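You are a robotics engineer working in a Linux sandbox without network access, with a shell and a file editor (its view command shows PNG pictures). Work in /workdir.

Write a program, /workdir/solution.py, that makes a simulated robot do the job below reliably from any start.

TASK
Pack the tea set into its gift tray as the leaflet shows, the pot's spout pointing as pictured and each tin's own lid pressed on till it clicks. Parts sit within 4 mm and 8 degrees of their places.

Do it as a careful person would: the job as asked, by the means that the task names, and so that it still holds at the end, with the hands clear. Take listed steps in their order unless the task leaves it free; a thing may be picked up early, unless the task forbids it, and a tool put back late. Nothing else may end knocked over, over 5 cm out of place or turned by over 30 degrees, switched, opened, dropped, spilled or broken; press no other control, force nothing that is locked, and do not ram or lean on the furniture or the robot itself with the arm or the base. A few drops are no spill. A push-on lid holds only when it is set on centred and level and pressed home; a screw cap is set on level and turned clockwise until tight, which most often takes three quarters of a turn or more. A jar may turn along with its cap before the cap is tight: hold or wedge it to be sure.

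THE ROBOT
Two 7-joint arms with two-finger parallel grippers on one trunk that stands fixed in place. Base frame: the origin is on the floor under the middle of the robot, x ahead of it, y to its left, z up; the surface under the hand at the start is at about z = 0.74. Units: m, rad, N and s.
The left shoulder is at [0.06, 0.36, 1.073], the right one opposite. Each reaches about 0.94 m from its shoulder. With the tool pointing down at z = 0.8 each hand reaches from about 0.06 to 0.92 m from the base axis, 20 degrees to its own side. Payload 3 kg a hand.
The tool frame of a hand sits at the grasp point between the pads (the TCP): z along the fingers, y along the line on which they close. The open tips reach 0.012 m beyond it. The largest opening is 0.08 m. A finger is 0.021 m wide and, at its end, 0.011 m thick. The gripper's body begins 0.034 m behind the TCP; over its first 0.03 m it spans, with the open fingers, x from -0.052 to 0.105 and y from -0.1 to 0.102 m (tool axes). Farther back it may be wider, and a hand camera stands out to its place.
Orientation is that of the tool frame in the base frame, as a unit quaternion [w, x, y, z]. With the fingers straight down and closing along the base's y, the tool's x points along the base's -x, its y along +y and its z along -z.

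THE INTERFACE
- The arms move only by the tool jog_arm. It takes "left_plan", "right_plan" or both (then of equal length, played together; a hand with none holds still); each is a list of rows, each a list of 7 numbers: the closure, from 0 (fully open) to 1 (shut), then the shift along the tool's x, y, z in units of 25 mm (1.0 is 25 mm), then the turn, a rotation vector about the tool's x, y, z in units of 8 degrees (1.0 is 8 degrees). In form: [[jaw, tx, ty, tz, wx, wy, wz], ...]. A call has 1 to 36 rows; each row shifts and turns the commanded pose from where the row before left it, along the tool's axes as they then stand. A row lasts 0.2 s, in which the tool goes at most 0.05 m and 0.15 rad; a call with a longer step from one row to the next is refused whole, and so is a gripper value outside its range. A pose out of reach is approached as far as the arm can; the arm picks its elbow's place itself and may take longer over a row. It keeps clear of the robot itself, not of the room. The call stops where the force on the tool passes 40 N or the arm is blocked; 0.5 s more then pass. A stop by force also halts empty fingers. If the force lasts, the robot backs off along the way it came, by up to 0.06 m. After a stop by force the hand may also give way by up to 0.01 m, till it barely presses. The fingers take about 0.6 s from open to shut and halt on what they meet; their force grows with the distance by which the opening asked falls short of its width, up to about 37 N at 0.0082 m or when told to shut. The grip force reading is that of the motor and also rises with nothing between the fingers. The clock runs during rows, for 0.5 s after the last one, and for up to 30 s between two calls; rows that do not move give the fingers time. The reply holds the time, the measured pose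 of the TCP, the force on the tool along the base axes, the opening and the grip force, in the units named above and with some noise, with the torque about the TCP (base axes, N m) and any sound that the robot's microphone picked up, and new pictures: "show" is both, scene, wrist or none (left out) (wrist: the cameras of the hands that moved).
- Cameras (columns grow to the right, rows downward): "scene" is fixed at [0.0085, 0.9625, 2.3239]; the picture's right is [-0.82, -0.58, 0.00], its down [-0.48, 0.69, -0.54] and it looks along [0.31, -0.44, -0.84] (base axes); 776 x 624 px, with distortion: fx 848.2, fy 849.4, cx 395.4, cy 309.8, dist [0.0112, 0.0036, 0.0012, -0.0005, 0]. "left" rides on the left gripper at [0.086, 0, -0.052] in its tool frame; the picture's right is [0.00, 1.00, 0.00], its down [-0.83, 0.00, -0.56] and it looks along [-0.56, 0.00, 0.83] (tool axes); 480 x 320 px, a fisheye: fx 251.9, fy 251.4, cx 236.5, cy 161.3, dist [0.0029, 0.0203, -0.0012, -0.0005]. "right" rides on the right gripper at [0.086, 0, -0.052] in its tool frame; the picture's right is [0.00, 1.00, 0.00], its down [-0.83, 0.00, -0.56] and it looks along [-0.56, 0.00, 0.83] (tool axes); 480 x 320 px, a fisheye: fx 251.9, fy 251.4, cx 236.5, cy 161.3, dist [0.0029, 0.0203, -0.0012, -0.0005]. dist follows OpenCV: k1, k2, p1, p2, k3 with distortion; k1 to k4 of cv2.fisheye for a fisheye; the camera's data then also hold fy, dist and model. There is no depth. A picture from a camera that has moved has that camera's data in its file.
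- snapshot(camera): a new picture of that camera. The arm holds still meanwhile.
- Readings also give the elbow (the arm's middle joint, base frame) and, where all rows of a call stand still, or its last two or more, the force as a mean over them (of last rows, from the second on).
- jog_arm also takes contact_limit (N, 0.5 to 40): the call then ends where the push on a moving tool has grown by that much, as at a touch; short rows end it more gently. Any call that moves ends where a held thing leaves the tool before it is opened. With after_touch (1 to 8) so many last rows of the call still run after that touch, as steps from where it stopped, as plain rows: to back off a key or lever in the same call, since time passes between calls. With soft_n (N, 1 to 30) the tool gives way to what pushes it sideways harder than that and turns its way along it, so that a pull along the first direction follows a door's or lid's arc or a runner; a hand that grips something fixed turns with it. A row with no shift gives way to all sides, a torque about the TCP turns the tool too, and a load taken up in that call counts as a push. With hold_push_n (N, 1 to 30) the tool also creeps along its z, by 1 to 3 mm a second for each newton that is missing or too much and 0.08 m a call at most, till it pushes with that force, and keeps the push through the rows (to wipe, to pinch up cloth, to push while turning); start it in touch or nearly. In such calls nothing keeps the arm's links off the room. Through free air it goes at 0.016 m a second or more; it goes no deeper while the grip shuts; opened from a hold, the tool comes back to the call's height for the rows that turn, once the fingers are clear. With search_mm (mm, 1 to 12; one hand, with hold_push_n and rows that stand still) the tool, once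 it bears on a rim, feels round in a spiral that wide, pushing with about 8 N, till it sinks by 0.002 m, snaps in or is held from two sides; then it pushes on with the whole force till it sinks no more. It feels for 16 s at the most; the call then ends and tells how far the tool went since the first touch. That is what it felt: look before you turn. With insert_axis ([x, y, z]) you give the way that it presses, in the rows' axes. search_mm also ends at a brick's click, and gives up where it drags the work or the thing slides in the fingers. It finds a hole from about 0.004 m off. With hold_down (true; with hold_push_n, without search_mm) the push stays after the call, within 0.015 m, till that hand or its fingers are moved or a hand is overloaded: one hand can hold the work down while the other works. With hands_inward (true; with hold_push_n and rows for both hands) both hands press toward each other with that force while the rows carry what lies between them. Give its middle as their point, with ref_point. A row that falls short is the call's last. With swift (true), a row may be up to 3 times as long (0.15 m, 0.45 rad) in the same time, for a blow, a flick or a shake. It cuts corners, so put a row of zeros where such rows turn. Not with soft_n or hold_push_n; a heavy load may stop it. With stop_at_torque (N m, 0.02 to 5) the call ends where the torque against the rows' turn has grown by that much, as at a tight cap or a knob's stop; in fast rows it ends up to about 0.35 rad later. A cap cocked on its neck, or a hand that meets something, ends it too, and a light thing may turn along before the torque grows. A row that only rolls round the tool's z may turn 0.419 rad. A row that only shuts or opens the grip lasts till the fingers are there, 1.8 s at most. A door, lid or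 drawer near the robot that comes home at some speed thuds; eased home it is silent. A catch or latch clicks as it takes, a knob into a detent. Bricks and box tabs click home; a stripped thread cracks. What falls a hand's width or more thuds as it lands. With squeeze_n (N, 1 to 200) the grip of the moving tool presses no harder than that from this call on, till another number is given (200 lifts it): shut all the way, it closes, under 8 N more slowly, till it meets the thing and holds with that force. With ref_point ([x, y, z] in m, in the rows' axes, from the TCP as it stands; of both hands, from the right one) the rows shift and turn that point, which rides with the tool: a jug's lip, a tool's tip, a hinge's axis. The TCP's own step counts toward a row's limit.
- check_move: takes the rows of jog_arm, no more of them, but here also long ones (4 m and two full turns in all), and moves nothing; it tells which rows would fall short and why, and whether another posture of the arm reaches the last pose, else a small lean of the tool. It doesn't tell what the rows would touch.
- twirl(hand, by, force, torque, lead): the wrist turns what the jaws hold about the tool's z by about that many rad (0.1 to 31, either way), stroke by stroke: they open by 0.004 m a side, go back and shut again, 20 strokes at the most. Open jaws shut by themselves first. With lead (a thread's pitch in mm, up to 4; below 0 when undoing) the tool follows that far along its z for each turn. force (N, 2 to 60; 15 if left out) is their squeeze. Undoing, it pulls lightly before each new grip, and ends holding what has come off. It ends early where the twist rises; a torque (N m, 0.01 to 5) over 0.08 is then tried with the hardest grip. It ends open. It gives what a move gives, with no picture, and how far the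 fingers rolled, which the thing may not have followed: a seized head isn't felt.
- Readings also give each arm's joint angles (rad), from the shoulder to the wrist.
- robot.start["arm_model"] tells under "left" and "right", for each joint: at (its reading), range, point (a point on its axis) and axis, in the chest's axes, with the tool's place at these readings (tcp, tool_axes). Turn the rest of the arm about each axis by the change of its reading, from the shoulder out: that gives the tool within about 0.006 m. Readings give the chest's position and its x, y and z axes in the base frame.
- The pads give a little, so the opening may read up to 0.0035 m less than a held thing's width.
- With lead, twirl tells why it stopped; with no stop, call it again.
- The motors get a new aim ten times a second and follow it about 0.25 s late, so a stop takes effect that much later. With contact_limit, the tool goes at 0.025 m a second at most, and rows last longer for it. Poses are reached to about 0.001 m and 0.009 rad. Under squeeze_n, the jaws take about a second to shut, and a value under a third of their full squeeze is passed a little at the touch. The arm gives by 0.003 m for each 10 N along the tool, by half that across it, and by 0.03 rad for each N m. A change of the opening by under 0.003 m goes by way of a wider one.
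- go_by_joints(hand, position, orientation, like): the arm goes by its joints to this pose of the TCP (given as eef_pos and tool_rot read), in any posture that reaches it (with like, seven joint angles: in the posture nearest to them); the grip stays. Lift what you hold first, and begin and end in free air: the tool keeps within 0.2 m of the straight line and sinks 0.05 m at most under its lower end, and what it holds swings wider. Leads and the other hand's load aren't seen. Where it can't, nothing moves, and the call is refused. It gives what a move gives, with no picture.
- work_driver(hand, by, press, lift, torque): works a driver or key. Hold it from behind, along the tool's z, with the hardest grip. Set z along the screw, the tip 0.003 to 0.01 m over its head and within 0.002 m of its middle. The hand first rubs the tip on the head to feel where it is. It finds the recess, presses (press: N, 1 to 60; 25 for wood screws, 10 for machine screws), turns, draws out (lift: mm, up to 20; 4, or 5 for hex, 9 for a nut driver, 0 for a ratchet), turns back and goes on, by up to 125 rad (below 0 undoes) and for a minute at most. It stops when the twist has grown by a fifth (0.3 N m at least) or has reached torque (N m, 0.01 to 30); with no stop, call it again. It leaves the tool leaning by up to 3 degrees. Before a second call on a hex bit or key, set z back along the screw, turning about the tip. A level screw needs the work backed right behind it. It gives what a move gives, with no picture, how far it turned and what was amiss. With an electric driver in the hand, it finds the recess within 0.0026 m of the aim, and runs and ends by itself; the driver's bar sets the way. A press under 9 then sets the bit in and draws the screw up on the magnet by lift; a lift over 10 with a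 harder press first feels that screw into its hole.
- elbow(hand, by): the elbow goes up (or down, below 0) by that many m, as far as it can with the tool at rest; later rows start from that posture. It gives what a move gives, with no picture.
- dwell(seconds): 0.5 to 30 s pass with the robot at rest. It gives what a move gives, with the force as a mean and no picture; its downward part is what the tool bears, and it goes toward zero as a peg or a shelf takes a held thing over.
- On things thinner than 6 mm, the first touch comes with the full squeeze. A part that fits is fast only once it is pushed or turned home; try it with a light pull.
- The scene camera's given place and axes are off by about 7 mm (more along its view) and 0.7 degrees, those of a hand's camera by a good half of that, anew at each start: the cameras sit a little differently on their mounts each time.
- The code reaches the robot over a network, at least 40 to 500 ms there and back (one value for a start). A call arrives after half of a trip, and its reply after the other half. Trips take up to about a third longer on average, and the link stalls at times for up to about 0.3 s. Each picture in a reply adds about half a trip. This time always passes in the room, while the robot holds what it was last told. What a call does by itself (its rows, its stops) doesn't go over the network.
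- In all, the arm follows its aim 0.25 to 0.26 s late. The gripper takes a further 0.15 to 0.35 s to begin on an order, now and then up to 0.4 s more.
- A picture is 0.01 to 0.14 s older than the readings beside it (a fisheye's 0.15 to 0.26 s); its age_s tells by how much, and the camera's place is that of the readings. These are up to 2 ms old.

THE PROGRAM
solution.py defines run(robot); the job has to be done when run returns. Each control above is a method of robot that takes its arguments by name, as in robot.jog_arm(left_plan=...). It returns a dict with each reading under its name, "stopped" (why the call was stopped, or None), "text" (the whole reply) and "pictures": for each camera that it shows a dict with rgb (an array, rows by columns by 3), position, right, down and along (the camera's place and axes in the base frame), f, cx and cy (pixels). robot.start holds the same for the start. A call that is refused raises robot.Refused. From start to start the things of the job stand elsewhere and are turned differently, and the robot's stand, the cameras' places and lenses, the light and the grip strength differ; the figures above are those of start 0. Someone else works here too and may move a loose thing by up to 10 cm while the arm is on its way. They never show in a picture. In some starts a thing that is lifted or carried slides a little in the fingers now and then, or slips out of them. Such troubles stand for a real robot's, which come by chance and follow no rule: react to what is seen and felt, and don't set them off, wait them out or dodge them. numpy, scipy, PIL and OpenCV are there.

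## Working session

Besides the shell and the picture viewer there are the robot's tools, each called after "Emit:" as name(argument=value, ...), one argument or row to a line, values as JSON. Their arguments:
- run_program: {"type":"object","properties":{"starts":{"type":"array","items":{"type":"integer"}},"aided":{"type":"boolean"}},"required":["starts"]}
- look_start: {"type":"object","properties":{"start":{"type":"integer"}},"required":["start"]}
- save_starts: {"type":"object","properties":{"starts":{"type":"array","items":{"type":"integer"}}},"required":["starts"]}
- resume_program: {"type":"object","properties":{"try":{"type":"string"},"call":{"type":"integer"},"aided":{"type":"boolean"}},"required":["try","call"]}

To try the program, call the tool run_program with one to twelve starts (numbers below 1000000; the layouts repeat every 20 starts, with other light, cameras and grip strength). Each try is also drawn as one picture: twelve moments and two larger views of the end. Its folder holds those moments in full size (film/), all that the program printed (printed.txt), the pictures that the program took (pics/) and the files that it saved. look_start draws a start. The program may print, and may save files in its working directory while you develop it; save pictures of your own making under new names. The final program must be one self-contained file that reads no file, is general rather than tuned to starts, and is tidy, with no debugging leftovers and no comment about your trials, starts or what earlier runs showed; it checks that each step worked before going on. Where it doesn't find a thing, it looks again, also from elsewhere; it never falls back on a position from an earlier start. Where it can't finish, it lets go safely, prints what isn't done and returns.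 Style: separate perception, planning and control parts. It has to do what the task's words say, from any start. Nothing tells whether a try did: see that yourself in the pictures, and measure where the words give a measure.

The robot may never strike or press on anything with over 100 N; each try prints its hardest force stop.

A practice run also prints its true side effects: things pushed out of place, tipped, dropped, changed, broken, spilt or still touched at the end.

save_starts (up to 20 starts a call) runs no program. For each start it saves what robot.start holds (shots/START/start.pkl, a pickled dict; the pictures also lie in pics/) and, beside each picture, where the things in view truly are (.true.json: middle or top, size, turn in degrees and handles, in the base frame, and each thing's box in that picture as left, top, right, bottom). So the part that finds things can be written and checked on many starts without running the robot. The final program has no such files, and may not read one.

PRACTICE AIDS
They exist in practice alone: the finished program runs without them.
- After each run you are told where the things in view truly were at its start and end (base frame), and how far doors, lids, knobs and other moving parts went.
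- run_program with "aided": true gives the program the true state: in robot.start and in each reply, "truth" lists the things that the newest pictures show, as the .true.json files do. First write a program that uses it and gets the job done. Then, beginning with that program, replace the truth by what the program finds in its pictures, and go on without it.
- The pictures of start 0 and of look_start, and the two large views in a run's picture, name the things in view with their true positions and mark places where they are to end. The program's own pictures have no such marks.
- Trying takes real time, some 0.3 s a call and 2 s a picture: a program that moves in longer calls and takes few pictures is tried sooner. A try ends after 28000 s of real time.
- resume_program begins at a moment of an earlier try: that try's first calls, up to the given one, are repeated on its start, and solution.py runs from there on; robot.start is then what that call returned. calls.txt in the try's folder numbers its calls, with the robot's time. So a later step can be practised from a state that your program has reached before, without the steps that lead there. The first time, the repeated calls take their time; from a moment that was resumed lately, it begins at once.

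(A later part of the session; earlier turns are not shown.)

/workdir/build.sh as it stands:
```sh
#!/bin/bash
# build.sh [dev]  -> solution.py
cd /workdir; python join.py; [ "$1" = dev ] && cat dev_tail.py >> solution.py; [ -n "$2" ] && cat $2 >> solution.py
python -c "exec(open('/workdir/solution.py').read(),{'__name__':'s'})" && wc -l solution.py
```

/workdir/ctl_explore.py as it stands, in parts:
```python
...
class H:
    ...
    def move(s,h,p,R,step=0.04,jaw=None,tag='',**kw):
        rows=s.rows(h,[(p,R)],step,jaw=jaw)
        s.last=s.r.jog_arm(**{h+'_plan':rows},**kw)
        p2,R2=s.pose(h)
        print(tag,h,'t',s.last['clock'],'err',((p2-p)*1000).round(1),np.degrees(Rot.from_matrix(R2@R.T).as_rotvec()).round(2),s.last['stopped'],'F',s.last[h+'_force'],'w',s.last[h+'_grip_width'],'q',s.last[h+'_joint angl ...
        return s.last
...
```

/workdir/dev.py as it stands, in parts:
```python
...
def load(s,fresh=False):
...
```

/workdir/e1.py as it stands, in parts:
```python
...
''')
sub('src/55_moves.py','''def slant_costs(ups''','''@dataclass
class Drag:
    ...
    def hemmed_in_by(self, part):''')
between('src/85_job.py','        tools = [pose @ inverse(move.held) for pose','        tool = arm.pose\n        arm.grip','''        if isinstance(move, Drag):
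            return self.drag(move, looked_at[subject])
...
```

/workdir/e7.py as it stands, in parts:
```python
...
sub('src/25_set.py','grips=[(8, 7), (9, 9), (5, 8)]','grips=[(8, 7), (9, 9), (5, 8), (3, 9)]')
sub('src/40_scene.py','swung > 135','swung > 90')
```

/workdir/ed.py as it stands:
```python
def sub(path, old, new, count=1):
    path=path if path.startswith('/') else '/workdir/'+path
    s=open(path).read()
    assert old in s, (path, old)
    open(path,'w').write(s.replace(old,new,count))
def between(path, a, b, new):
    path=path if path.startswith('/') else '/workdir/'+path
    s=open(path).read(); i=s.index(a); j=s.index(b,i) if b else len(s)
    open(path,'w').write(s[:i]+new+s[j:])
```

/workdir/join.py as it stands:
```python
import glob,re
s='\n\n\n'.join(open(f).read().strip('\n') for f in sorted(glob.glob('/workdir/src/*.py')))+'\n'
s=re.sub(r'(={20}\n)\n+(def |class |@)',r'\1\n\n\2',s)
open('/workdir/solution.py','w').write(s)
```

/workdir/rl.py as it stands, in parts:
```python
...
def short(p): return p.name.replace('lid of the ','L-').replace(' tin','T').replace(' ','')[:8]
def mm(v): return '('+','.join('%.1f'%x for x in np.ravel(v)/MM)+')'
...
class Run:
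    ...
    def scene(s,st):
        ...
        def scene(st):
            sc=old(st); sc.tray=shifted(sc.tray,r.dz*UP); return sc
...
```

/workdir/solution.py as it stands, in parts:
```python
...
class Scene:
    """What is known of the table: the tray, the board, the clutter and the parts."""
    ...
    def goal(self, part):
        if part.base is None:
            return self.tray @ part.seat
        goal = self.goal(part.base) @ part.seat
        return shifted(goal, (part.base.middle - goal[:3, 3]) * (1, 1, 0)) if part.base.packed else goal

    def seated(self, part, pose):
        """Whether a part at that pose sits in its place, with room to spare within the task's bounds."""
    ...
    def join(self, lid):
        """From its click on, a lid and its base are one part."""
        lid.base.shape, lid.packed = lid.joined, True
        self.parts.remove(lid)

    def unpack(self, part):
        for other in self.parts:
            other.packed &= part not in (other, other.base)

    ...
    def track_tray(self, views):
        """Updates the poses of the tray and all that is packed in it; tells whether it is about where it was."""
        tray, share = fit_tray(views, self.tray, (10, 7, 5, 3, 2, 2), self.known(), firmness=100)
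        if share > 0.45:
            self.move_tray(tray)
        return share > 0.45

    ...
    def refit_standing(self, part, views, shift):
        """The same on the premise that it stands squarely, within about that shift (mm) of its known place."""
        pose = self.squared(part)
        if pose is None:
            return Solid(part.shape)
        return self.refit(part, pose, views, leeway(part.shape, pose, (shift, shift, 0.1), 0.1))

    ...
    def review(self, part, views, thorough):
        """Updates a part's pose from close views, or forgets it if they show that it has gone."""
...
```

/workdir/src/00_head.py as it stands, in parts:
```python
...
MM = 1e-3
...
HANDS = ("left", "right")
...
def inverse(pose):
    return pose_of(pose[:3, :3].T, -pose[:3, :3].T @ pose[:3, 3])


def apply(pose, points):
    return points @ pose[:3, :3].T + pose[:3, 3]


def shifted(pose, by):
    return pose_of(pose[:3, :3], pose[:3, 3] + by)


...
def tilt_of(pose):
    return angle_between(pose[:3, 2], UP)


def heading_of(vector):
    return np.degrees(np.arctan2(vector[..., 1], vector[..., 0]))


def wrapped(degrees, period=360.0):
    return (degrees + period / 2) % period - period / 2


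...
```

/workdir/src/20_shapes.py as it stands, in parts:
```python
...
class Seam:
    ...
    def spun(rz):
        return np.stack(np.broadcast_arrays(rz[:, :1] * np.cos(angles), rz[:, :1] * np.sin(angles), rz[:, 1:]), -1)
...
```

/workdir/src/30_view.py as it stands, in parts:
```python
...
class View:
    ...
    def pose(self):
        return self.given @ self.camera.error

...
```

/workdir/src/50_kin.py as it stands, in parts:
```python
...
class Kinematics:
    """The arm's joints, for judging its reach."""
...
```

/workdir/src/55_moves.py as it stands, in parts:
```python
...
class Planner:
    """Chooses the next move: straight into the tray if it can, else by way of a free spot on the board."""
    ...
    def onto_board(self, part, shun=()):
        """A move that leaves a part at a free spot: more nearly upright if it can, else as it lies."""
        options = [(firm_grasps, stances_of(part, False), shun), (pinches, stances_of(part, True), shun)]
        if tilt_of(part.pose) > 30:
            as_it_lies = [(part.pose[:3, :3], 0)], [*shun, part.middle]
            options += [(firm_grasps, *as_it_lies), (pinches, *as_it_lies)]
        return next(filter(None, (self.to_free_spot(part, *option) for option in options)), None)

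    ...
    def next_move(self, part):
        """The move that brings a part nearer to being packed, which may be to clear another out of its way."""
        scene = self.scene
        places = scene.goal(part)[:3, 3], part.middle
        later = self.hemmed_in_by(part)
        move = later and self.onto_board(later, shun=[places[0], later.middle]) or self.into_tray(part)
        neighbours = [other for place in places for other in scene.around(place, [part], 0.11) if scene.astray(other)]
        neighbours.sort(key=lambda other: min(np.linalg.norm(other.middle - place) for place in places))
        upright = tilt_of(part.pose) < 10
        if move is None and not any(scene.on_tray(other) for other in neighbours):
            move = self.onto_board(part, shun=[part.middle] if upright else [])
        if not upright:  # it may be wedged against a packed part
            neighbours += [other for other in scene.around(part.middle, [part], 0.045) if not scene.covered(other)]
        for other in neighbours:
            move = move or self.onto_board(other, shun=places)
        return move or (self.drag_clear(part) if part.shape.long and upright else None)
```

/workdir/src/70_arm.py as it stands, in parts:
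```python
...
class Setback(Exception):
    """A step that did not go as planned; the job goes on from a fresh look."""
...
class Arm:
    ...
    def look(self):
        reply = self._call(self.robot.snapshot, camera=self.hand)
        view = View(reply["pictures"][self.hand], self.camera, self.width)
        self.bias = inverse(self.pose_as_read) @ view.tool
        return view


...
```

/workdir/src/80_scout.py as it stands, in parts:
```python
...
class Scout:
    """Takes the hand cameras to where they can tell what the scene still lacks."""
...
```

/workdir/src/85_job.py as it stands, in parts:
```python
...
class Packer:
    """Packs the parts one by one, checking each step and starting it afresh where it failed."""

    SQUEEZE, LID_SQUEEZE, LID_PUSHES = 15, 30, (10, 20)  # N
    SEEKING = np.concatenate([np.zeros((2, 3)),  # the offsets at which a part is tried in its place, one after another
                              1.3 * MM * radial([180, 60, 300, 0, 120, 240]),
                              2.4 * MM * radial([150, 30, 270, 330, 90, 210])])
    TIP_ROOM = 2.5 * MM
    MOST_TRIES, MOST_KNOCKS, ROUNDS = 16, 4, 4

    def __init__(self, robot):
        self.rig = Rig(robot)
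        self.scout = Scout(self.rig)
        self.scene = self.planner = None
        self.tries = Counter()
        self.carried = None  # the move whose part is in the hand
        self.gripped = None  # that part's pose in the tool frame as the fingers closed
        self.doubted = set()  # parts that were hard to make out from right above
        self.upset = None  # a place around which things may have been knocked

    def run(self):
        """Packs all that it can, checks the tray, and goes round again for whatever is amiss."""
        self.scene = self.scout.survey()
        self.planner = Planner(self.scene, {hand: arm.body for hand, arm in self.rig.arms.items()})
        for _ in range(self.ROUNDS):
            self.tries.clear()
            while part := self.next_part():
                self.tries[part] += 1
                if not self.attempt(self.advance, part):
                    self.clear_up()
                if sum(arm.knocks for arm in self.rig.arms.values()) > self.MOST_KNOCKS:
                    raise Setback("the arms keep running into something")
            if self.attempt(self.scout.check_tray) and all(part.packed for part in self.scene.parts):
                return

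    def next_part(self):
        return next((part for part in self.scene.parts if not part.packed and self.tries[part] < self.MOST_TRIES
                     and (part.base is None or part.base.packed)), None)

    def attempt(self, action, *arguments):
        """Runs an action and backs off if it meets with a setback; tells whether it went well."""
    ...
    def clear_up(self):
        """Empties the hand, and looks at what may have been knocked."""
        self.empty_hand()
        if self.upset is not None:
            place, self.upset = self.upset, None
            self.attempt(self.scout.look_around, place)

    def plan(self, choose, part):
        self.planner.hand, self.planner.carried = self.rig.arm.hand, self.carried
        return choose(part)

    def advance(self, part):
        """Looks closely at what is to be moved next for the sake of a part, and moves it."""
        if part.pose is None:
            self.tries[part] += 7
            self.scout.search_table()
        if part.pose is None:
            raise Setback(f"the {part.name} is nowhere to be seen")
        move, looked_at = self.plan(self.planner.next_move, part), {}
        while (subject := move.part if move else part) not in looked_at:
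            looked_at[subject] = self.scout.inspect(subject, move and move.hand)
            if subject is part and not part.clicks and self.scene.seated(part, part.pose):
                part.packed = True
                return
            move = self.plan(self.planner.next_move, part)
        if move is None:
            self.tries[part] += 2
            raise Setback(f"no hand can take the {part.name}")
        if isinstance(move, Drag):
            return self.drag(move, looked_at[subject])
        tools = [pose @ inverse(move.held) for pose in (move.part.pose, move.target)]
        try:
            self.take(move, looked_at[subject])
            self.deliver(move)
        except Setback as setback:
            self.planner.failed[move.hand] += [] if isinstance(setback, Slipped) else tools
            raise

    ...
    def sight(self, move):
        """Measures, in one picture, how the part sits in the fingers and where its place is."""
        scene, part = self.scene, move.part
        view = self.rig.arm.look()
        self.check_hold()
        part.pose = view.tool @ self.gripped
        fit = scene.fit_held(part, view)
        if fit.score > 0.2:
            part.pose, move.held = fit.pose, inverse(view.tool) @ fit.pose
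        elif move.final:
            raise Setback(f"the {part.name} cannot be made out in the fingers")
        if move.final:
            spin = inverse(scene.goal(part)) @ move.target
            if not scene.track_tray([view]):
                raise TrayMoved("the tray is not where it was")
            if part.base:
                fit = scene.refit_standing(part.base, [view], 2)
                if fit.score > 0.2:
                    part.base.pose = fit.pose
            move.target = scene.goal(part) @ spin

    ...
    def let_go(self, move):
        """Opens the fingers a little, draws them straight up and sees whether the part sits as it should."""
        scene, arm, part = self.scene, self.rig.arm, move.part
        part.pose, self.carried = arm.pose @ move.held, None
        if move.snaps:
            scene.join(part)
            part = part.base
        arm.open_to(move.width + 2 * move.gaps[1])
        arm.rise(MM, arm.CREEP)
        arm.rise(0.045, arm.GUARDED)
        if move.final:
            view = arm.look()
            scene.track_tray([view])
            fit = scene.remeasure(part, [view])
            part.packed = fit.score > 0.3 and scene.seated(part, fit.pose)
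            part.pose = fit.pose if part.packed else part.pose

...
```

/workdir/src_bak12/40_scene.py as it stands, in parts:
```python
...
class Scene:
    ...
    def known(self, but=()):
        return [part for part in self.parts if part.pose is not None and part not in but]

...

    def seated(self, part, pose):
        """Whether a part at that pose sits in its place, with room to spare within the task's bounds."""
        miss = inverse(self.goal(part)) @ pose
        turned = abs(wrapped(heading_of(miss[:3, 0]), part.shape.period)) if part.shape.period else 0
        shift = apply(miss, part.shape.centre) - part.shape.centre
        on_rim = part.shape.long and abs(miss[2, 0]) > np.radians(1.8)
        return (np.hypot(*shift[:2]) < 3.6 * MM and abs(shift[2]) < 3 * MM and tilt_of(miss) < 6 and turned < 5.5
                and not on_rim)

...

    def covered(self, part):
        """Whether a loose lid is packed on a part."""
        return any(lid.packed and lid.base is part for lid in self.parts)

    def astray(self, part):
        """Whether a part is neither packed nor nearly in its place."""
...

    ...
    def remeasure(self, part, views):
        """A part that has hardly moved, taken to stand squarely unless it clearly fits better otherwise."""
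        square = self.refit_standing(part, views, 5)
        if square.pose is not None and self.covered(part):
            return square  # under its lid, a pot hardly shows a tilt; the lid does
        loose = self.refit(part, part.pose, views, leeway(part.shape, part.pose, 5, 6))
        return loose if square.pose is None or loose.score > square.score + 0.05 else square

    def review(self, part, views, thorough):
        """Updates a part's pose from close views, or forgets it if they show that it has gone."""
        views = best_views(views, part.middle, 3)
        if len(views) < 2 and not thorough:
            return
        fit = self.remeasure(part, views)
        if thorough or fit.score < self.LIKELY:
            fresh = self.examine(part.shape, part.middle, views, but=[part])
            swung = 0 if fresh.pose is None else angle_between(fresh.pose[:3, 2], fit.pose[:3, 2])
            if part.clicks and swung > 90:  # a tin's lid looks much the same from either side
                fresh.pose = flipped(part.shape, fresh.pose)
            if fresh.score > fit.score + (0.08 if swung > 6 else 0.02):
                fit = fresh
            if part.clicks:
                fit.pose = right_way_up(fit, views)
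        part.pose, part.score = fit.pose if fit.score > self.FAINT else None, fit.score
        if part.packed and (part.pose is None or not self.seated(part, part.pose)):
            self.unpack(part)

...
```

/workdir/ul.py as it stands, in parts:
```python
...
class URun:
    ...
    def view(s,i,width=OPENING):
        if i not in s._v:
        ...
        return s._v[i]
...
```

View /workdir/v/a.png

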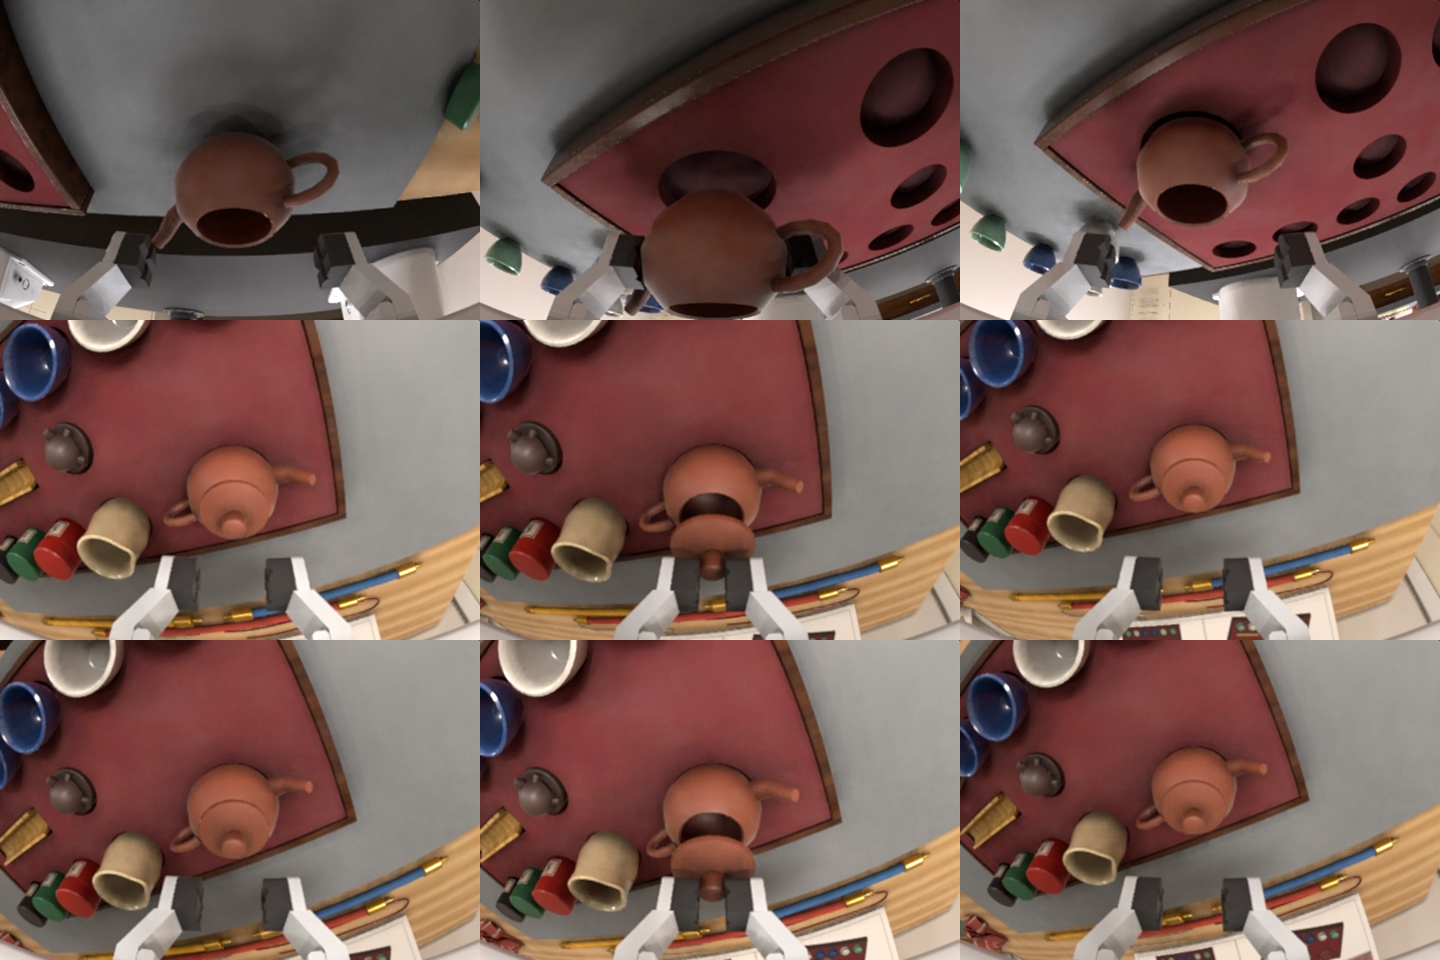

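```bash
cd /workdir && cat > a114.py <<'E'
from ul import *
U=URun('027_start731'); sc=Scene(U.tray)
for p in sc.parts: p.pose=sc.goal(p); p.packed=True
for p in [p for p in sc.parts if p.clicks]: sc.join(p)
pot,lid=sc.parts[:2]; pot.pose=spun(pot.pose,5)
def show(tag,p,pose,score):
    m=inverse(sc.goal(p))@pose; print(tag,short(p),'%.2f'%score,mm(apply(m,p.shape.centre)-p.shape.centre),'tilt %.1f turn %.1f'%(tilt_of(m),heading_of(m[:3,0])),sc.seated(p,pose))
for a in (145,158,171):
    V=[U.view(a),U.view(a+1)]; sc.track_tray(V); lid.pose=sc.goal(lid); pot.packed=lid.packed=False
    sc.review(pot,V,True); show('pot',pot,pot.pose,pot.score); sc.review(lid,V,False); show(' by',lid,lid.pose,lid.score); pot.packed=True
    V=[U.view(a+2),U.view(a+3)]; sc.track_tray(V)
    f=sc.refit_standing(lid,V,5); f.pose is not None and show('  sq',lid,f.pose,f.score)
    sc.review(lid,V,True); show('  lid',lid,lid.pose,lid.score)
E
python a114.py; cat > a115.py <<'E'
from rl import *
for s in (11,15,16,19):
    tray,b,bh,c,l,P,start=pickle.load(open(f'cache/plan{s}.pkl','rb')); sc=Scene(tray); sc.board,sc.board_half,sc.colourful,sc.leaflet=b,bh,c,l
    pl=Planner(sc,{h:Kinematics(start,h) for h in HANDS}); out=[]
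    for p in list(sc.parts):
        p.pose=shifted(spun(sc.goal(p),5),(0.002,0.002,0))
        if p.clicks: sc.join(p); continue
        m=pl.next_move(p); out.append(short(p)+':'+('NONE' if m is None else f"{m.hand[0]}{'' if m.final else '~'+short(m.part)}{180-tilt_of(m.part.pose@inverse(m.held)):.0f}g{min(m.gaps)/MM:.0f}"))
        p.pose=sc.goal(p); p.packed=True
    print(s,'at once',' '.join(out)); out=[]
    for p in list(sc.parts):
        p.pose=shifted(spun(sc.goal(p),7),(0.002,0.002,0)); sc.unpack(p)
        m=pl.next_move(p); out.append(short(p)+':'+('NONE' if m is None else f"{m.hand[0]}{'' if m.final else '~'+short(m.part)}{180-tilt_of(m.part.pose@inverse(m.held)):.0f}g{min(m.gaps)/MM:.0f}"))
        p.pose=sc.goal(p)
        for q in sc.parts: q.packed=True
    print(s,'at end ',' '.join(out))
E
python a115.py
```

```text
pot pot 0.79 (-0.1,-1.9,2.7) tilt 2.6 turn 4.7 True
 by L-pot 0.63 (-1.5,-0.7,1.8) tilt 0.8 turn -0.0 True
  sq L-pot 0.40 (-1.1,1.1,3.8) tilt 0.0 turn 0.1 False
  lid L-pot 0.48 (-1.3,1.1,4.2) tilt 5.5 turn -0.0 False
pot pot 0.77 (-0.2,-1.8,2.8) tilt 2.3 turn 4.7 True
 by L-pot 0.55 (-1.1,-1.3,1.7) tilt 3.2 turn 0.0 True
  sq L-pot 0.41 (-0.5,1.3,3.8) tilt 0.0 turn 0.0 False
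  lid L-pot 0.47 (-0.5,1.6,3.9) tilt 5.1 turn -0.1 False
pot pot 0.77 (-0.2,-1.9,2.6) tilt 3.1 turn 5.1 True
 by L-pot 0.53 (-0.1,-1.5,1.6) tilt 4.4 turn -0.0 True
  sq L-pot 0.42 (0.3,0.9,3.9) tilt 0.0 turn 0.0 False
  lid L-pot 0.48 (0.3,1.1,3.8) tilt 5.1 turn -0.2 False
11 at once pot:r0g7 L-pot:l0g7 jug:r0g7 redT:r0g7 greenT:r0g7 blackT:l0g7 scoop:r0g4 tortoise:l10g7 cup1(gre:l20g7 cup2(whi:l20g7 cup3(blu:l0g7 cup4(blu:r0g7 cup5(whi:r0g7 cup6(gre:r0g7
11 at end  pot:l~pot10g3 L-pot:l0g7 jug:r0g7 redT:r0g7 greenT:r0g7 blackT:l0g7 scoop:r0g4 tortoise:l10g7 cup1(gre:l20g7 cup2(whi:l20g7 cup3(blu:l0g7 cup4(blu:r0g7 cup5(whi:r0g7 cup6(gre:r0g7
15 at once pot:r0g7 L-pot:r0g7 jug:r0g7 redT:r0g7 greenT:r0g7 blackT:r0g7 scoop:l0g3 tortoise:l0g7 cup1(gre:r0g7 cup2(whi:r0g7 cup3(blu:r0g7 cup4(blu:r0g7 cup5(whi:r0g7 cup6(gre:l0g7
15 at end  pot:l~pot0g7 L-pot:r0g7 jug:r0g7 redT:r0g7 greenT:r0g7 blackT:r0g7 scoop:l0g3 tortoise:l0g7 cup1(gre:r0g7 cup2(whi:r0g7 cup3(blu:r0g7 cup4(blu:l0g7 cup5(whi:l0g7 cup6(gre:l0g7
16 at once pot:r0g7 L-pot:r0g7 jug:r0g7 redT:l0g7 greenT:l0g7 blackT:l0g7 scoop:l0g4 tortoise:r0g7 cup1(gre:l10g7 cup2(whi:l0g7 cup3(blu:r0g7 cup4(blu:r0g7 cup5(whi:l0g7 cup6(gre:l0g7
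16 at end  pot:l~pot0g5 L-pot:r0g7 jug:r0g7 redT:r0g7 greenT:l0g7 blackT:l0g7 scoop:l0g3 tortoise:r0g7 cup1(gre:l10g7 cup2(whi:l0g7 cup3(blu:r0g7 cup4(blu:r0g7 cup5(whi:l0g7 cup6(gre:l0g7
19 at once pot:l0g7 L-pot:l0g7 jug:l0g7 redT:r0g7 greenT:r0g7 blackT:r0g7 scoop:r0g4 tortoise:r0g7 cup1(gre:l0g7 cup2(whi:r0g7 cup3(blu:r0g7 cup4(blu:r0g7 cup5(whi:r0g7 cup6(gre:r0g7
19 at end  pot:l~pot12g7 L-pot:l0g7 jug:l0g7 redT:r0g7 greenT:l0g7 blackT:l0g7 scoop:r0g3 tortoise:r0g7 cup1(gre:l0g7 cup2(whi:r0g7 cup3(blu:r0g7 cup4(blu:r0g7 cup5(whi:r0g7 cup6(gre:r0g7
```

```bash
cd /workdir && grep -n "covered" src/*.py && python - <<'E'
from ed import *
f='src/40_scene.py'
sub(f,'''    def seated(self, part, pose):
        """Whether a part at that pose sits in its place, with room to spare within the task's bounds."""
        miss''','''    def seated(self, part, pose, neatly=False):
        """Whether a part at that pose sits in its place within the task's bounds; if 'neatly', well within them."""
        most_shift, most_turn = (2.4 * MM, 4) if neatly else (3.6 * MM, 6)
        miss''')
sub(f,'''        return (np.hypot(*shift[:2]) < 3.6 * MM and abs(shift[2]) < 3 * MM and tilt_of(miss) < 6 and turned < 5.5
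                and not on_rim)''','''        return (np.hypot(*shift[:2]) < most_shift and turned < most_turn and abs(shift[2]) < 3 * MM
                and tilt_of(miss) < 6 and not on_rim)''')
sub(f,'''    def covered(self, part):
        """Whether a loose lid is packed on a part."""
        return any(lid.packed and lid.base is part for lid in self.parts)
''','''    def lid_on(self, part):
        """The loose lid that lies on a part in the tray, if there is one."""
        lids = (lid for lid in self.known() if lid.base is part and not self.astray(lid) and not self.astray(part))
        return next(lids, None)
''')
sub(f,'''square.pose is not None and self.covered(part):''','''square.pose is not None and self.lid_on(part):''')
sub(f,'''        if thorough or fit.score < self.LIKELY:''','''        if thorough and not self.lid_on(part) or fit.score < self.LIKELY:''')
f='src/55_moves.py'
sub(f,'''if not scene.covered(other)]''','''if not scene.lid_on(other)]''')
sub(f,'''        places = scene.goal(part)[:3, 3], part.middle
        later =''','''        if lid := scene.lid_on(part):
            return self.onto_board(lid)
        places = scene.goal(part)[:3, 3], part.middle
        later =''')
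f='src/85_job.py'
sub(f,'''    MOST_TRIES, MOST_KNOCKS, ROUNDS = 16, 4, 4''','''    MOST_TRIES, MOST_KNOCKS, MOST_CHECKS = 16, 4, 3''')
sub(f,'''        self.tries = Counter()
''','''        self.tries = Counter()
        self.settings = Counter()  # how often each part has been let go in its place
''')
between(f,'''        for _ in range(self.ROUNDS):''','''    def next_part(self):''','''        self.pack()
        for _ in range(self.MOST_CHECKS):
            if self.attempt(self.scout.check_tray) and all(part.packed for part in self.scene.parts):
                return
            self.pack()

    def pack(self):
        """Works through the parts that are not packed, in the leaflet's order."""
        self.tries.clear()
        while part := self.next_part():
            self.tries[part] += 1
            if not self.attempt(self.advance, part):
                self.clear_up()
            if sum(arm.knocks for arm in self.rig.arms.values()) > self.MOST_KNOCKS:
                raise Setback("the arms keep running into something")

''')
sub(f,'''    def advance(self, part):''','''    def may_stay(self, part, pose):
        """Whether a part sits well enough at that pose; the first two times that it is set in, it has to sit neatly."""
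        return self.scene.seated(part, pose, neatly=self.settings[part] <= 2)

    def advance(self, part):''')
sub(f,'''        move, looked_at = self.plan(self.planner.next_move, part), {}
''','''        move = self.plan(self.planner.next_move, part) if self.scene.astray(part) else None
        looked_at = {}
''')
sub(f,'''not part.clicks and self.scene.seated(part, part.pose):''','''not part.clicks and self.may_stay(part, part.pose):''')
sub(f,'''        if move.final:
            view = arm.look()
''','''        if move.final:
            self.settings[part] += 1
            view = arm.look()
''')
sub(f,'''fit.score > 0.3 and scene.seated(part, fit.pose)''','''fit.score > 0.3 and self.may_stay(part, fit.pose)''')
E
cat > reseat_tail.py <<'E'

_may=Packer.may_stay
def _may_stay(self,part,pose):
    m=inverse(self.scene.goal(part))@pose; sh=(apply(m,part.shape.centre)-part.shape.centre)/MM
    ok=_may(self,part,pose); n=self.settings[part]
    print(f"{part.name[:12]} n{n} ({sh[0]:.1f},{sh[1]:.1f},{sh[2]:.1f}) {wrapped(heading_of(m[:3,0]),part.shape.period or 1):.1f} {'ok' if ok else 'NO'}",end='; ')
    return ok and n not in (1,3)
Packer.may_stay=_may_stay
_chk=Scout.check_tray; _once=[]
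def _check(self):
    _chk(self); print('\nCHECK',[p.name for p in self.scene.parts if not p.packed])
    if not _once:
        _once.append(1); self.scene.unpack(self.scene.parts[0]); _P[0].settings[self.scene.parts[0]]=3
Scout.check_tray=_check
_P=[]; _init=Packer.__init__
def _i(self,robot): _init(self,robot); _P.append(self)
Packer.__init__=_i
E
./build.sh x reseat_tail.py && python lint.py; python a114.py; python a115.py | grep "at end" | cut -c1-60; grep -n "class Part" -B2 -A22 src/*.py | cut -c1-150
```

```text
src/40_scene.py:73:    def covered(self, part):
src/40_scene.py:222:        if square.pose is not None and self.covered(part):
src/55_moves.py:344:            neighbours += [other for other in scene.around(part.middle, [part], 0.045) if not scene.covered(other)]
2669 solution.py
LONG 2658 163 print(f"{part.name[:12]} n{n} ({sh[0]:.1f},{sh[1]:.1f},{sh[2]:.1f}) {wrapped(heading_of(m[:3,0]),part.shape.period or 1):.1f} {'ok' if ok else 'NO'}",
unused local material_shares layer
unused local material_shares layer
unused local colour_map layer
unused local colour_map layer
blank lines 2655 def _may_stay(self,part,pose):
blank lines 2662 def _check(self):
blank lines 2668 def _i(self,robot): _init(self,robot); _P.append(s
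pot pot 0.72 (0.2,-0.6,0.1) tilt 0.0 turn 5.5 True
 by L-pot 0.54 (-1.7,-0.7,1.9) tilt 1.0 turn -0.0 True
  sq L-pot 0.46 (-1.3,0.9,0.5) tilt 0.0 turn 0.1 True
  lid L-pot 0.46 (-1.3,0.9,0.5) tilt 0.0 turn 0.1 True
pot pot 0.71 (0.0,-0.6,0.1) tilt 0.0 turn 5.5 True
 by L-pot 0.56 (-1.0,-0.6,1.5) tilt 1.8 turn -0.0 True
  sq L-pot 0.48 (-0.7,1.2,0.5) tilt 0.0 turn 0.0 True
  lid L-pot 0.48 (-0.7,1.2,0.5) tilt 0.0 turn 0.0 True
pot pot 0.69 (-0.0,-0.5,0.1) tilt 0.0 turn 5.8 True
 by L-pot 0.55 (-0.0,-0.9,1.4) tilt 0.8 turn -0.0 True
  sq L-pot 0.45 (0.1,0.3,0.5) tilt 0.0 turn 0.0 True
  lid L-pot 0.45 (0.1,0.3,0.5) tilt 0.0 turn 0.0 True
11 at end  pot:l~L-pot0g7 L-pot:l0g7 jug:r0g7 redT:r0g7 gree
15 at end  pot:l~L-pot0g7 L-pot:r0g7 jug:r0g7 redT:r0g7 gree
16 at end  pot:r~L-pot0g7 L-pot:r0g7 jug:r0g7 redT:r0g7 gree
19 at end  pot:l~L-pot0g7 L-pot:l0g7 jug:l0g7 redT:r0g7 gree
src/37_leaflet.py-9-
src/37_leaflet.py-10-@dataclass(eq=False)
src/37_leaflet.py:11:class Part(Solid):
src/37_leaflet.py-12-    name: str = ""
src/37_leaflet.py-13-    seat: np.ndarray = None  # its pose when packed, in the frame of the tray or of its base
src/37_leaflet.py-14-    base: Solid = None  # the part that it is the lid of
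src/37_leaflet.py-15-    joined: Shape = None  # for a lid that clicks on: the shape that it and its base then make together
src/37_leaflet.py-16-    packed: bool = False
src/37_leaflet.py-17-
src/37_leaflet.py-18-    @property
src/37_leaflet.py-19-    def clicks(self):
src/37_leaflet.py-20-        return self.joined is not None
src/37_leaflet.py-21-
src/37_leaflet.py-22-
src/37_leaflet.py-23-def leaflet_parts():
src/37_leaflet.py-24-    """The parts in the order of the leaflet's steps. Their shapes' axes are drawn parallel to the tray's."""
src/37_leaflet.py-25-    def in_pocket(name, shape, pocket):
src/37_leaflet.py-26-        x, y, _ = POCKETS[pocket]
src/37_leaflet.py-27-        return Part(shape, name=name, seat=pose_of(position=(x * MM, y * MM, -POCKET_DEPTH)))
src/37_leaflet.py-28-
src/37_leaflet.py-29-    def lid_of(base, shape, joined=None):
src/37_leaflet.py-30-        return Part(shape, name=f"lid of the {base.name}", seat=pose_of(position=LID_SEAT * UP), base=base,
src/37_leaflet.py-31-                    joined=joined)
src/37_leaflet.py-32-
src/37_leaflet.py-33-    pot = in_pocket("pot", pot_shape(), "pot")
```

Emit:
run_program(
  starts=[751,756],
  aided=false,
)

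```text
start 751: the program ran to its end; ended at 1795 s after 1139 calls; force stops 0; side effects: none; picture: runs/028_start751/film.png
truly, at the start (base frame, m): green tasting cup middle [0.544, 0.446, 0.769], turned -101.0 degrees; white tasting cup middle [0.397, 0.407, 0.769], turned 7.0 degrees; blue tasting cup middle [0.385, 0.54, 0.769], turned 131.0 degrees; blue tasting cup middle [0.317, 0.448, 0.769], turned -148.0 degrees; white tasting cup middle [0.291, 0.552, 0.769], turned 129.0 degrees; green tasting cup middle [0.462, 0.543, 0.769], turned 3.0 degrees; small clay pot middle [0.315, -0.135, 0.774], turned -65.0 degrees; small clay pot lid middle [0.56, 0.076, 0.764], turned 176.0 degrees; cream sharing jug middle [0.55, 0.544, 0.778], turned 6.0 degrees; small red tin middle [0.553, -0.051, 0.774], turned -55.0 degrees; small green tin middle [0.583, -0.131, 0.774], turned -5.0 degrees; small black tin middle [0.452, -0.087, 0.774], turned 60.0 degrees; bamboo leaf scoop middle [0.59, 0.218, 0.759], turned -84.0 degrees; clay tortoise middle [0.635, 0.463, 0.762], turned 127.0 degrees; red tin lid middle [0.628, -0.195, 0.754], turned 110.0 degrees; green tin lid middle [0.359, -0.263, 0.755], turned 4.0 degrees
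truly, at the end (base frame, m): green tasting cup middle [0.326, 0.3, 0.776], turned -102.0 degrees; white tasting cup middle [0.325, 0.242, 0.776], turned -32.0 degrees; blue tasting cup middle [0.325, 0.127, 0.776], turned 130.0 degrees; blue tasting cup middle [0.324, 0.184, 0.776], turned 132.0 degrees; white tasting cup middle [0.324, 0.067, 0.776], turned 39.0 degrees; green tasting cup middle [0.325, 0.01, 0.776], turned 3.0 degrees; small clay pot middle [0.45, 0.27, 0.781], turned -90.0 degrees; small clay pot lid middle [0.451, 0.27, 0.808], turned 166.0 degrees; cream sharing jug middle [0.459, 0.178, 0.785], turned -91.0 degrees; small red tin middle [0.459, 0.114, 0.781], turned -90.0 degrees; small green tin middle [0.459, 0.061, 0.781], turned -90.0 degrees; small black tin middle [0.46, 0.009, 0.781], turned 91.0 degrees; bamboo leaf scoop middle [0.389, 0.057, 0.772], turned -90.0 degrees; clay tortoise middle [0.389, 0.167, 0.775], turned -89.0 degrees; red tin lid middle [0.459, 0.114, 0.802], turned 168.0 degrees; green tin lid middle [0.459, 0.061, 0.802], turned 9.0 degrees
67.1,90.9,-7.0) 100.3 NO; jug n1 (0.6,0.2,0.0) -0.6 ok; jug n1 (0.4,0.4,0.0) -1.4 ok; jug n2 (-0.9,-0.4,0.0) 0.2 ok; red tin n0 (163.8,94.8,-7.0) 35.9 NO; red tin n1 (1.7,0.0,0.9) -0.1 ok; red tin n1 (1.4,0.9,0.0) 0.5 ok; red tin n2 (0.4,0.4,0.0) 0.4 ok; green tin n0 (192.2,124.2,-7.0) 85.2 NO; green tin n1 (0.0,0.7,0.0) 0.3 ok; green tin n1 (-0.2,0.6,-0.0) -0.7 ok; green tin n2 (-0.2,-0.1,0.0) -0.4 ok; black tin n0 (96.1,-6.7,-7.0) -31.5 NO; black tin n1 (-0.2,0.3,0.0) -0.5 ok; black tin n1 (-0.4,0.4,0.0) 0.0 ok; black tin n2 (-0.7,1.2,0.0) -0.2 ok; red tin n3 (1.6,-0.5,1.8) -2.1 ok; red tin n3 (0.3,0.2,0.0) -1.5 ok; red tin n4 (-0.5,-0.3,0.0) -0.4 ok; green tin n3 (-0.5,0.3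,0.0) -0.6 ok; green tin n3 (-0.9,0.3,0.0) 0.1 ok; green tin n4 (1.7,-0.2,0.0) -0.5 ok; black tin n3 (-0.3,1.3,0.0) 1.5 ok; black tin n3 (-0.2,1.2,0.0) 2.2 ok; black tin n4 (0.2,0.5,0.0) -0.1 ok; scoop n0 (232.8,96.1,-13.0) -0.1 NO; scoop n1 (-2.0,1.5,0.0) 0.2 NO; scoop n1 (-1.8,1.3,0.0) 0.3 ok; scoop n2 (-1.1,-0.6,0.0) 0.2 ok; tortoise n0 (-296.5,245.8,-11.2) -142.5 NO; tortoise n0 (294.3,175.0,-5.6) 2.4 NO; tortoise n1 (-0.6,-1.4,0.0) -0.5 ok; tortoise n1 (-0.4,-0.5,0.0) -0.9 ok; tortoise n2 (-0.3,1.0,0.0) -0.0 ok; cup 1 (green n0 (-146.1,218.5,-7.0) 0.0 NO; cup 1 (green n1 (-0.4,-0.4,-0.0) -0.3 ok; cup 1 (green n1 (-0.3,-0.6,-0.0) -0.3 ok; cup 1 (green n2 (-0.2,1.3,-0.0) 0.0 ok; cup 2 (white n0 (-165.0,71.6,-7.0) -0.0 NO; cup 2 (white n1 (-1.3,1.0,-0.0) 0.2 ok; cup 2 (white n1 (-0.8,1.7,-0.5) -0.0 ok; cup 2 (white n2 (-0.1,-0.2,-0.0) -0.0 ok; cup 3 (blue) n0 (-264.8,-8.4,-7.0) 0.0 NO; cup 3 (blue) n1 (0.8,0.5,-2.3) -0.1 ok; cup 3 (blue) n1 (-0.7,0.1,-0.0) -0.2 ok; cup 3 (blue) n2 (0.6,-0.9,-0.0) 0.1 ok; cup 4 (blue) n0 (-414.1,59.0,-7.0) 0.1 NO; cup 4 (blue) n1 (0.2,-0.5,-0.0) -0.4 ok; cup 4 (blue) n1 (0.8,0.1,-0.0) -0.4 ok; cup 4 (blue) n2 (-0.8,0.6,-0.0) 0.1 ok; cup 5 (white n0 (-484.0,-34.9,-7.0) 0.1 NO; cup 5 (white n1 (-0.7,0.7,-0.0) -0.2 ok; cup 5 (white n1 (-1.4,0.6,-1.0) 0.3 ok; cup 5 (white n2 (0.1,-0.9,-0.0) -0.1 ok; cup 6 (green n0 (-534.2,136.9,-7.0) 0.0 NO; cup 6 (green n1 (-2.0,-1.7,0.0) 0.2 NO; cup 6 (green n1 (-2.1,-2.0,-0.6) -0.0 NO; cup 6 (green n2 (0.4,0.2,-0.0) -0.2 ok; 
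CHECK []
pot n3 (0.2,1.8,0.1) 2.0 ok; pot n3 (-0.3,0.7,2.3) 1.3 ok; pot n4 (-0.0,-0.8,2.5) -0.1 ok; lid of the p n2 (-135.9,108.9,-43.0) 0.3 NO; lid of the p n3 (0.9,-0.8,0.5) -0.1 ok; lid of the p n3 (0.7,0.1,0.5) -0.1 ok; lid of the p n4 (0.4,-1.2,0.5) -0.1 ok; 
CHECK []
The tea set is packed.

start 756: the program ran to its end; ended at 1975 s after 1187 calls; force stops 0; side effects: none; picture: runs/028_start756/film.png
truly, at the start (base frame, m): green tasting cup middle [0.576, 0.271, 0.769], turned 12.0 degrees; white tasting cup middle [0.389, 0.456, 0.769], turned 149.0 degrees; blue tasting cup middle [0.283, 0.347, 0.769], turned 123.0 degrees; blue tasting cup middle [0.645, 0.409, 0.757], turned 61.0 degrees; white tasting cup middle [0.412, 0.346, 0.769], turned -34.0 degrees; green tasting cup middle [0.464, 0.443, 0.769], turned -1.0 degrees; small clay pot middle [0.516, -0.374, 0.767], turned 11.0 degrees; small clay pot lid middle [0.587, -0.082, 0.764], turned -71.0 degrees; cream sharing jug middle [0.612, 0.189, 0.778], turned 179.0 degrees; small red tin middle [0.369, -0.266, 0.774], turned 143.0 degrees; small green tin middle [0.669, -0.336, 0.759], turned -99.0 degrees; small black tin middle [0.345, -0.187, 0.774], turned 66.0 degrees; bamboo leaf scoop middle [0.564, 0.025, 0.759], turned 95.0 degrees; clay tortoise middle [0.545, 0.139, 0.768], turned 153.0 degrees; red tin lid middle [0.591, -0.144, 0.759], turned -74.0 degrees; green tin lid middle [0.268, -0.189, 0.759], turned 173.0 degrees
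truly, at the end (base frame, m): green tasting cup middle [0.325, 0.199, 0.776], turned 13.0 degrees; white tasting cup middle [0.326, -0.033, 0.776], turned 149.0 degrees; blue tasting cup middle [0.324, 0.085, 0.776], turned 44.0 degrees; blue tasting cup middle [0.325, 0.026, 0.776], turned 61.0 degrees; white tasting cup middle [0.325, 0.142, 0.776], turned -33.0 degrees; green tasting cup middle [0.326, -0.09, 0.776], turned -1.0 degrees; small clay pot middle [0.45, 0.17, 0.781], turned -90.0 degrees; small clay pot lid middle [0.451, 0.169, 0.808], turned -81.0 degrees; cream sharing jug middle [0.46, 0.077, 0.785], turned -87.0 degrees; small red tin middle [0.458, 0.014, 0.781], turned 89.0 degrees; small green tin middle [0.459, -0.039, 0.781], turned 89.0 degrees; small black tin middle [0.458, -0.09, 0.781], turned 88.0 degrees; bamboo leaf scoop middle [0.389, -0.044, 0.772], turned 90.0 degrees; clay tortoise middle [0.388, 0.067, 0.775], turned -90.0 degrees; red tin lid middle [0.458, 0.014, 0.802], turned -74.0 degrees; green tin lid middle [0.459, -0.039, 0.802], turned 53.0 degrees
en tin may no longer be where it was
green tin n0 (296.8,210.1,-22.1) -7.9 NO; green tin n0 (225.2,-54.2,-6.5) -3.1 NO; Setback: the green tin may no longer be where it was
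Setback: things have been moved
green tin n0 (211.5,-117.0,-7.0) -32.5 NO; Setback: the green tin is turned otherwise than it seemed
green tin n0 (211.5,-117.0,-7.0) -7.1 NO; green tin n1 (0.7,-0.6,0.0) 0.1 ok; green tin n1 (0.2,-0.7,0.0) 0.1 ok; green tin n2 (0.0,-0.5,0.0) -0.1 ok; black tin n0 (96.3,-113.1,-7.0) -24.0 NO; black tin n1 (-0.2,0.7,0.0) 0.0 ok; black tin n1 (-0.4,0.8,0.0) 0.7 ok; black tin n2 (-1.0,0.4,0.0) 0.1 ok; red tin n3 (-1.5,0.5,2.0) 0.1 ok; red tin n3 (0.4,0.8,0.0) -0.6 ok; red tin n4 (1.2,0.4,2.1) -0.3 ok; green tin n3 (-0.8,-0.8,0.9) -0.0 ok; green tin n3 (-0.8,-0.1,0.0) -0.9 ok; green tin n4 (0.3,0.3,0.0) 0.0 ok; black tin n3 (-1.0,0.4,0.0) -2.3 ok; black tin n3 (-0.8,0.5,0.0) -2.2 ok; black tin n4 (-0.8,-0.4,0.0) 0.2 ok; scoop n0 (196.8,170.2,-13.0) 20.5 NO; scoop n1 (0.0,0.4,5.4) -0.1 NO; scoop n1 (0.7,0.3,3.1) -0.1 NO; scoop n2 (0.1,-0.4,0.0) -0.1 ok; tortoise n0 (-70.3,156.6,-7.0) -116.4 NO; tortoise n1 (0.1,1.0,0.0) 0.6 ok; tortoise n1 (0.1,1.2,0.0) 0.9 ok; tortoise n2 (0.3,-0.1,0.0) -0.8 ok; cup 1 (green n0 (-70.8,250.6,-5.6) -0.2 NO; cup 1 (green n1 (-0.2,0.4,-0.0) -0.2 ok; cup 1 (green n1 (-0.2,0.2,0.0) -0.1 ok; cup 1 (green n2 (0.5,-0.3,0.0) -0.2 ok; cup 2 (white n0 (-204.7,86.5,-7.0) 0.1 NO; cup 2 (white n1 (0.3,-0.1,-0.0) -0.0 ok; cup 2 (white n1 (-0.1,-0.1,0.0) -0.1 ok; cup 2 (white n2 (0.9,0.3,-0.0) 0.2 ok; cup 3 (blue) n0 (-263.2,-42.5,-7.0) 0.1 NO; cup 3 (blue) n1 (-0.9,0.2,-0.0) -0.1 ok; cup 3 (blue) n1 (-0.8,0.2,-0.0) -0.1 ok; cup 3 (blue) n2 (-0.3,-0.5,-0.0) -0.2 ok; cup 4 (blue) n0 (-383.9,319.4,-20.2) 0.0 NO; cup 4 (blue) n1 (1.5,-0.1,-0.0) -0.5 ok; cup 4 (blue) n1 (1.3,0.3,-0.0) -0.4 ok; cup 4 (blue) n2 (1.5,0.2,-1.4) 0.1 ok; cup 5 (white n0 (-488.4,62.6,-7.0) 0.1 NO; cup 5 (white n1 (1.1,0.1,-0.0) 0.1 ok; cup 5 (white n1 (0.2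,0.5,-0.0) 0.2 ok; cup 5 (white n2 (0.9,0.3,0.0) 0.1 ok; cup 6 (green n0 (-533.4,138.5,-7.0) 0.0 NO; cup 6 (green n1 (-0.7,-0.2,-0.0) -0.1 ok; cup 6 (green n1 (-1.5,-0.4,-0.0) -0.2 ok; cup 6 (green n2 (1.2,0.3,0.0) -0.1 ok; 
CHECK []
pot n3 (-0.3,0.4,0.1) 0.8 ok; pot n3 (-1.0,-0.5,2.0) 0.6 ok; pot n4 (-0.9,-0.8,-0.7) -0.1 ok; lid of the p n2 (-137.5,107.3,-43.0) -0.4 NO; lid of the p n3 (0.5,-0.3,0.4) 0.1 ok; lid of the p n3 (0.1,1.1,0.5) 0.1 ok; lid of the p n4 (1.3,-0.6,0.4) -0.0 ok; 
CHECK []
The tea set is packed.
```

```bash
cd /workdir && ./build.sh && python lint.py; cp solution.py final_v4.py; rm -rf src_bak13; cp -r src src_bak13; tail -12 solution.py
```

```text
2652 solution.py
unused local material_shares layer
unused local material_shares layer
unused local colour_map layer
unused local colour_map layer
        undone = [part.name for part in (self.scene.parts if self.scene else leaflet_parts()) if not part.packed]
        print("Not packed: " + ", ".join(undone) if undone else "The tea set is packed.")


def run(robot):
    packer = Packer(robot)
    try:
        packer.run()
    except Setback as setback:
        print(f"Stopping: {setback}")
    finally:
        packer.finish()
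```

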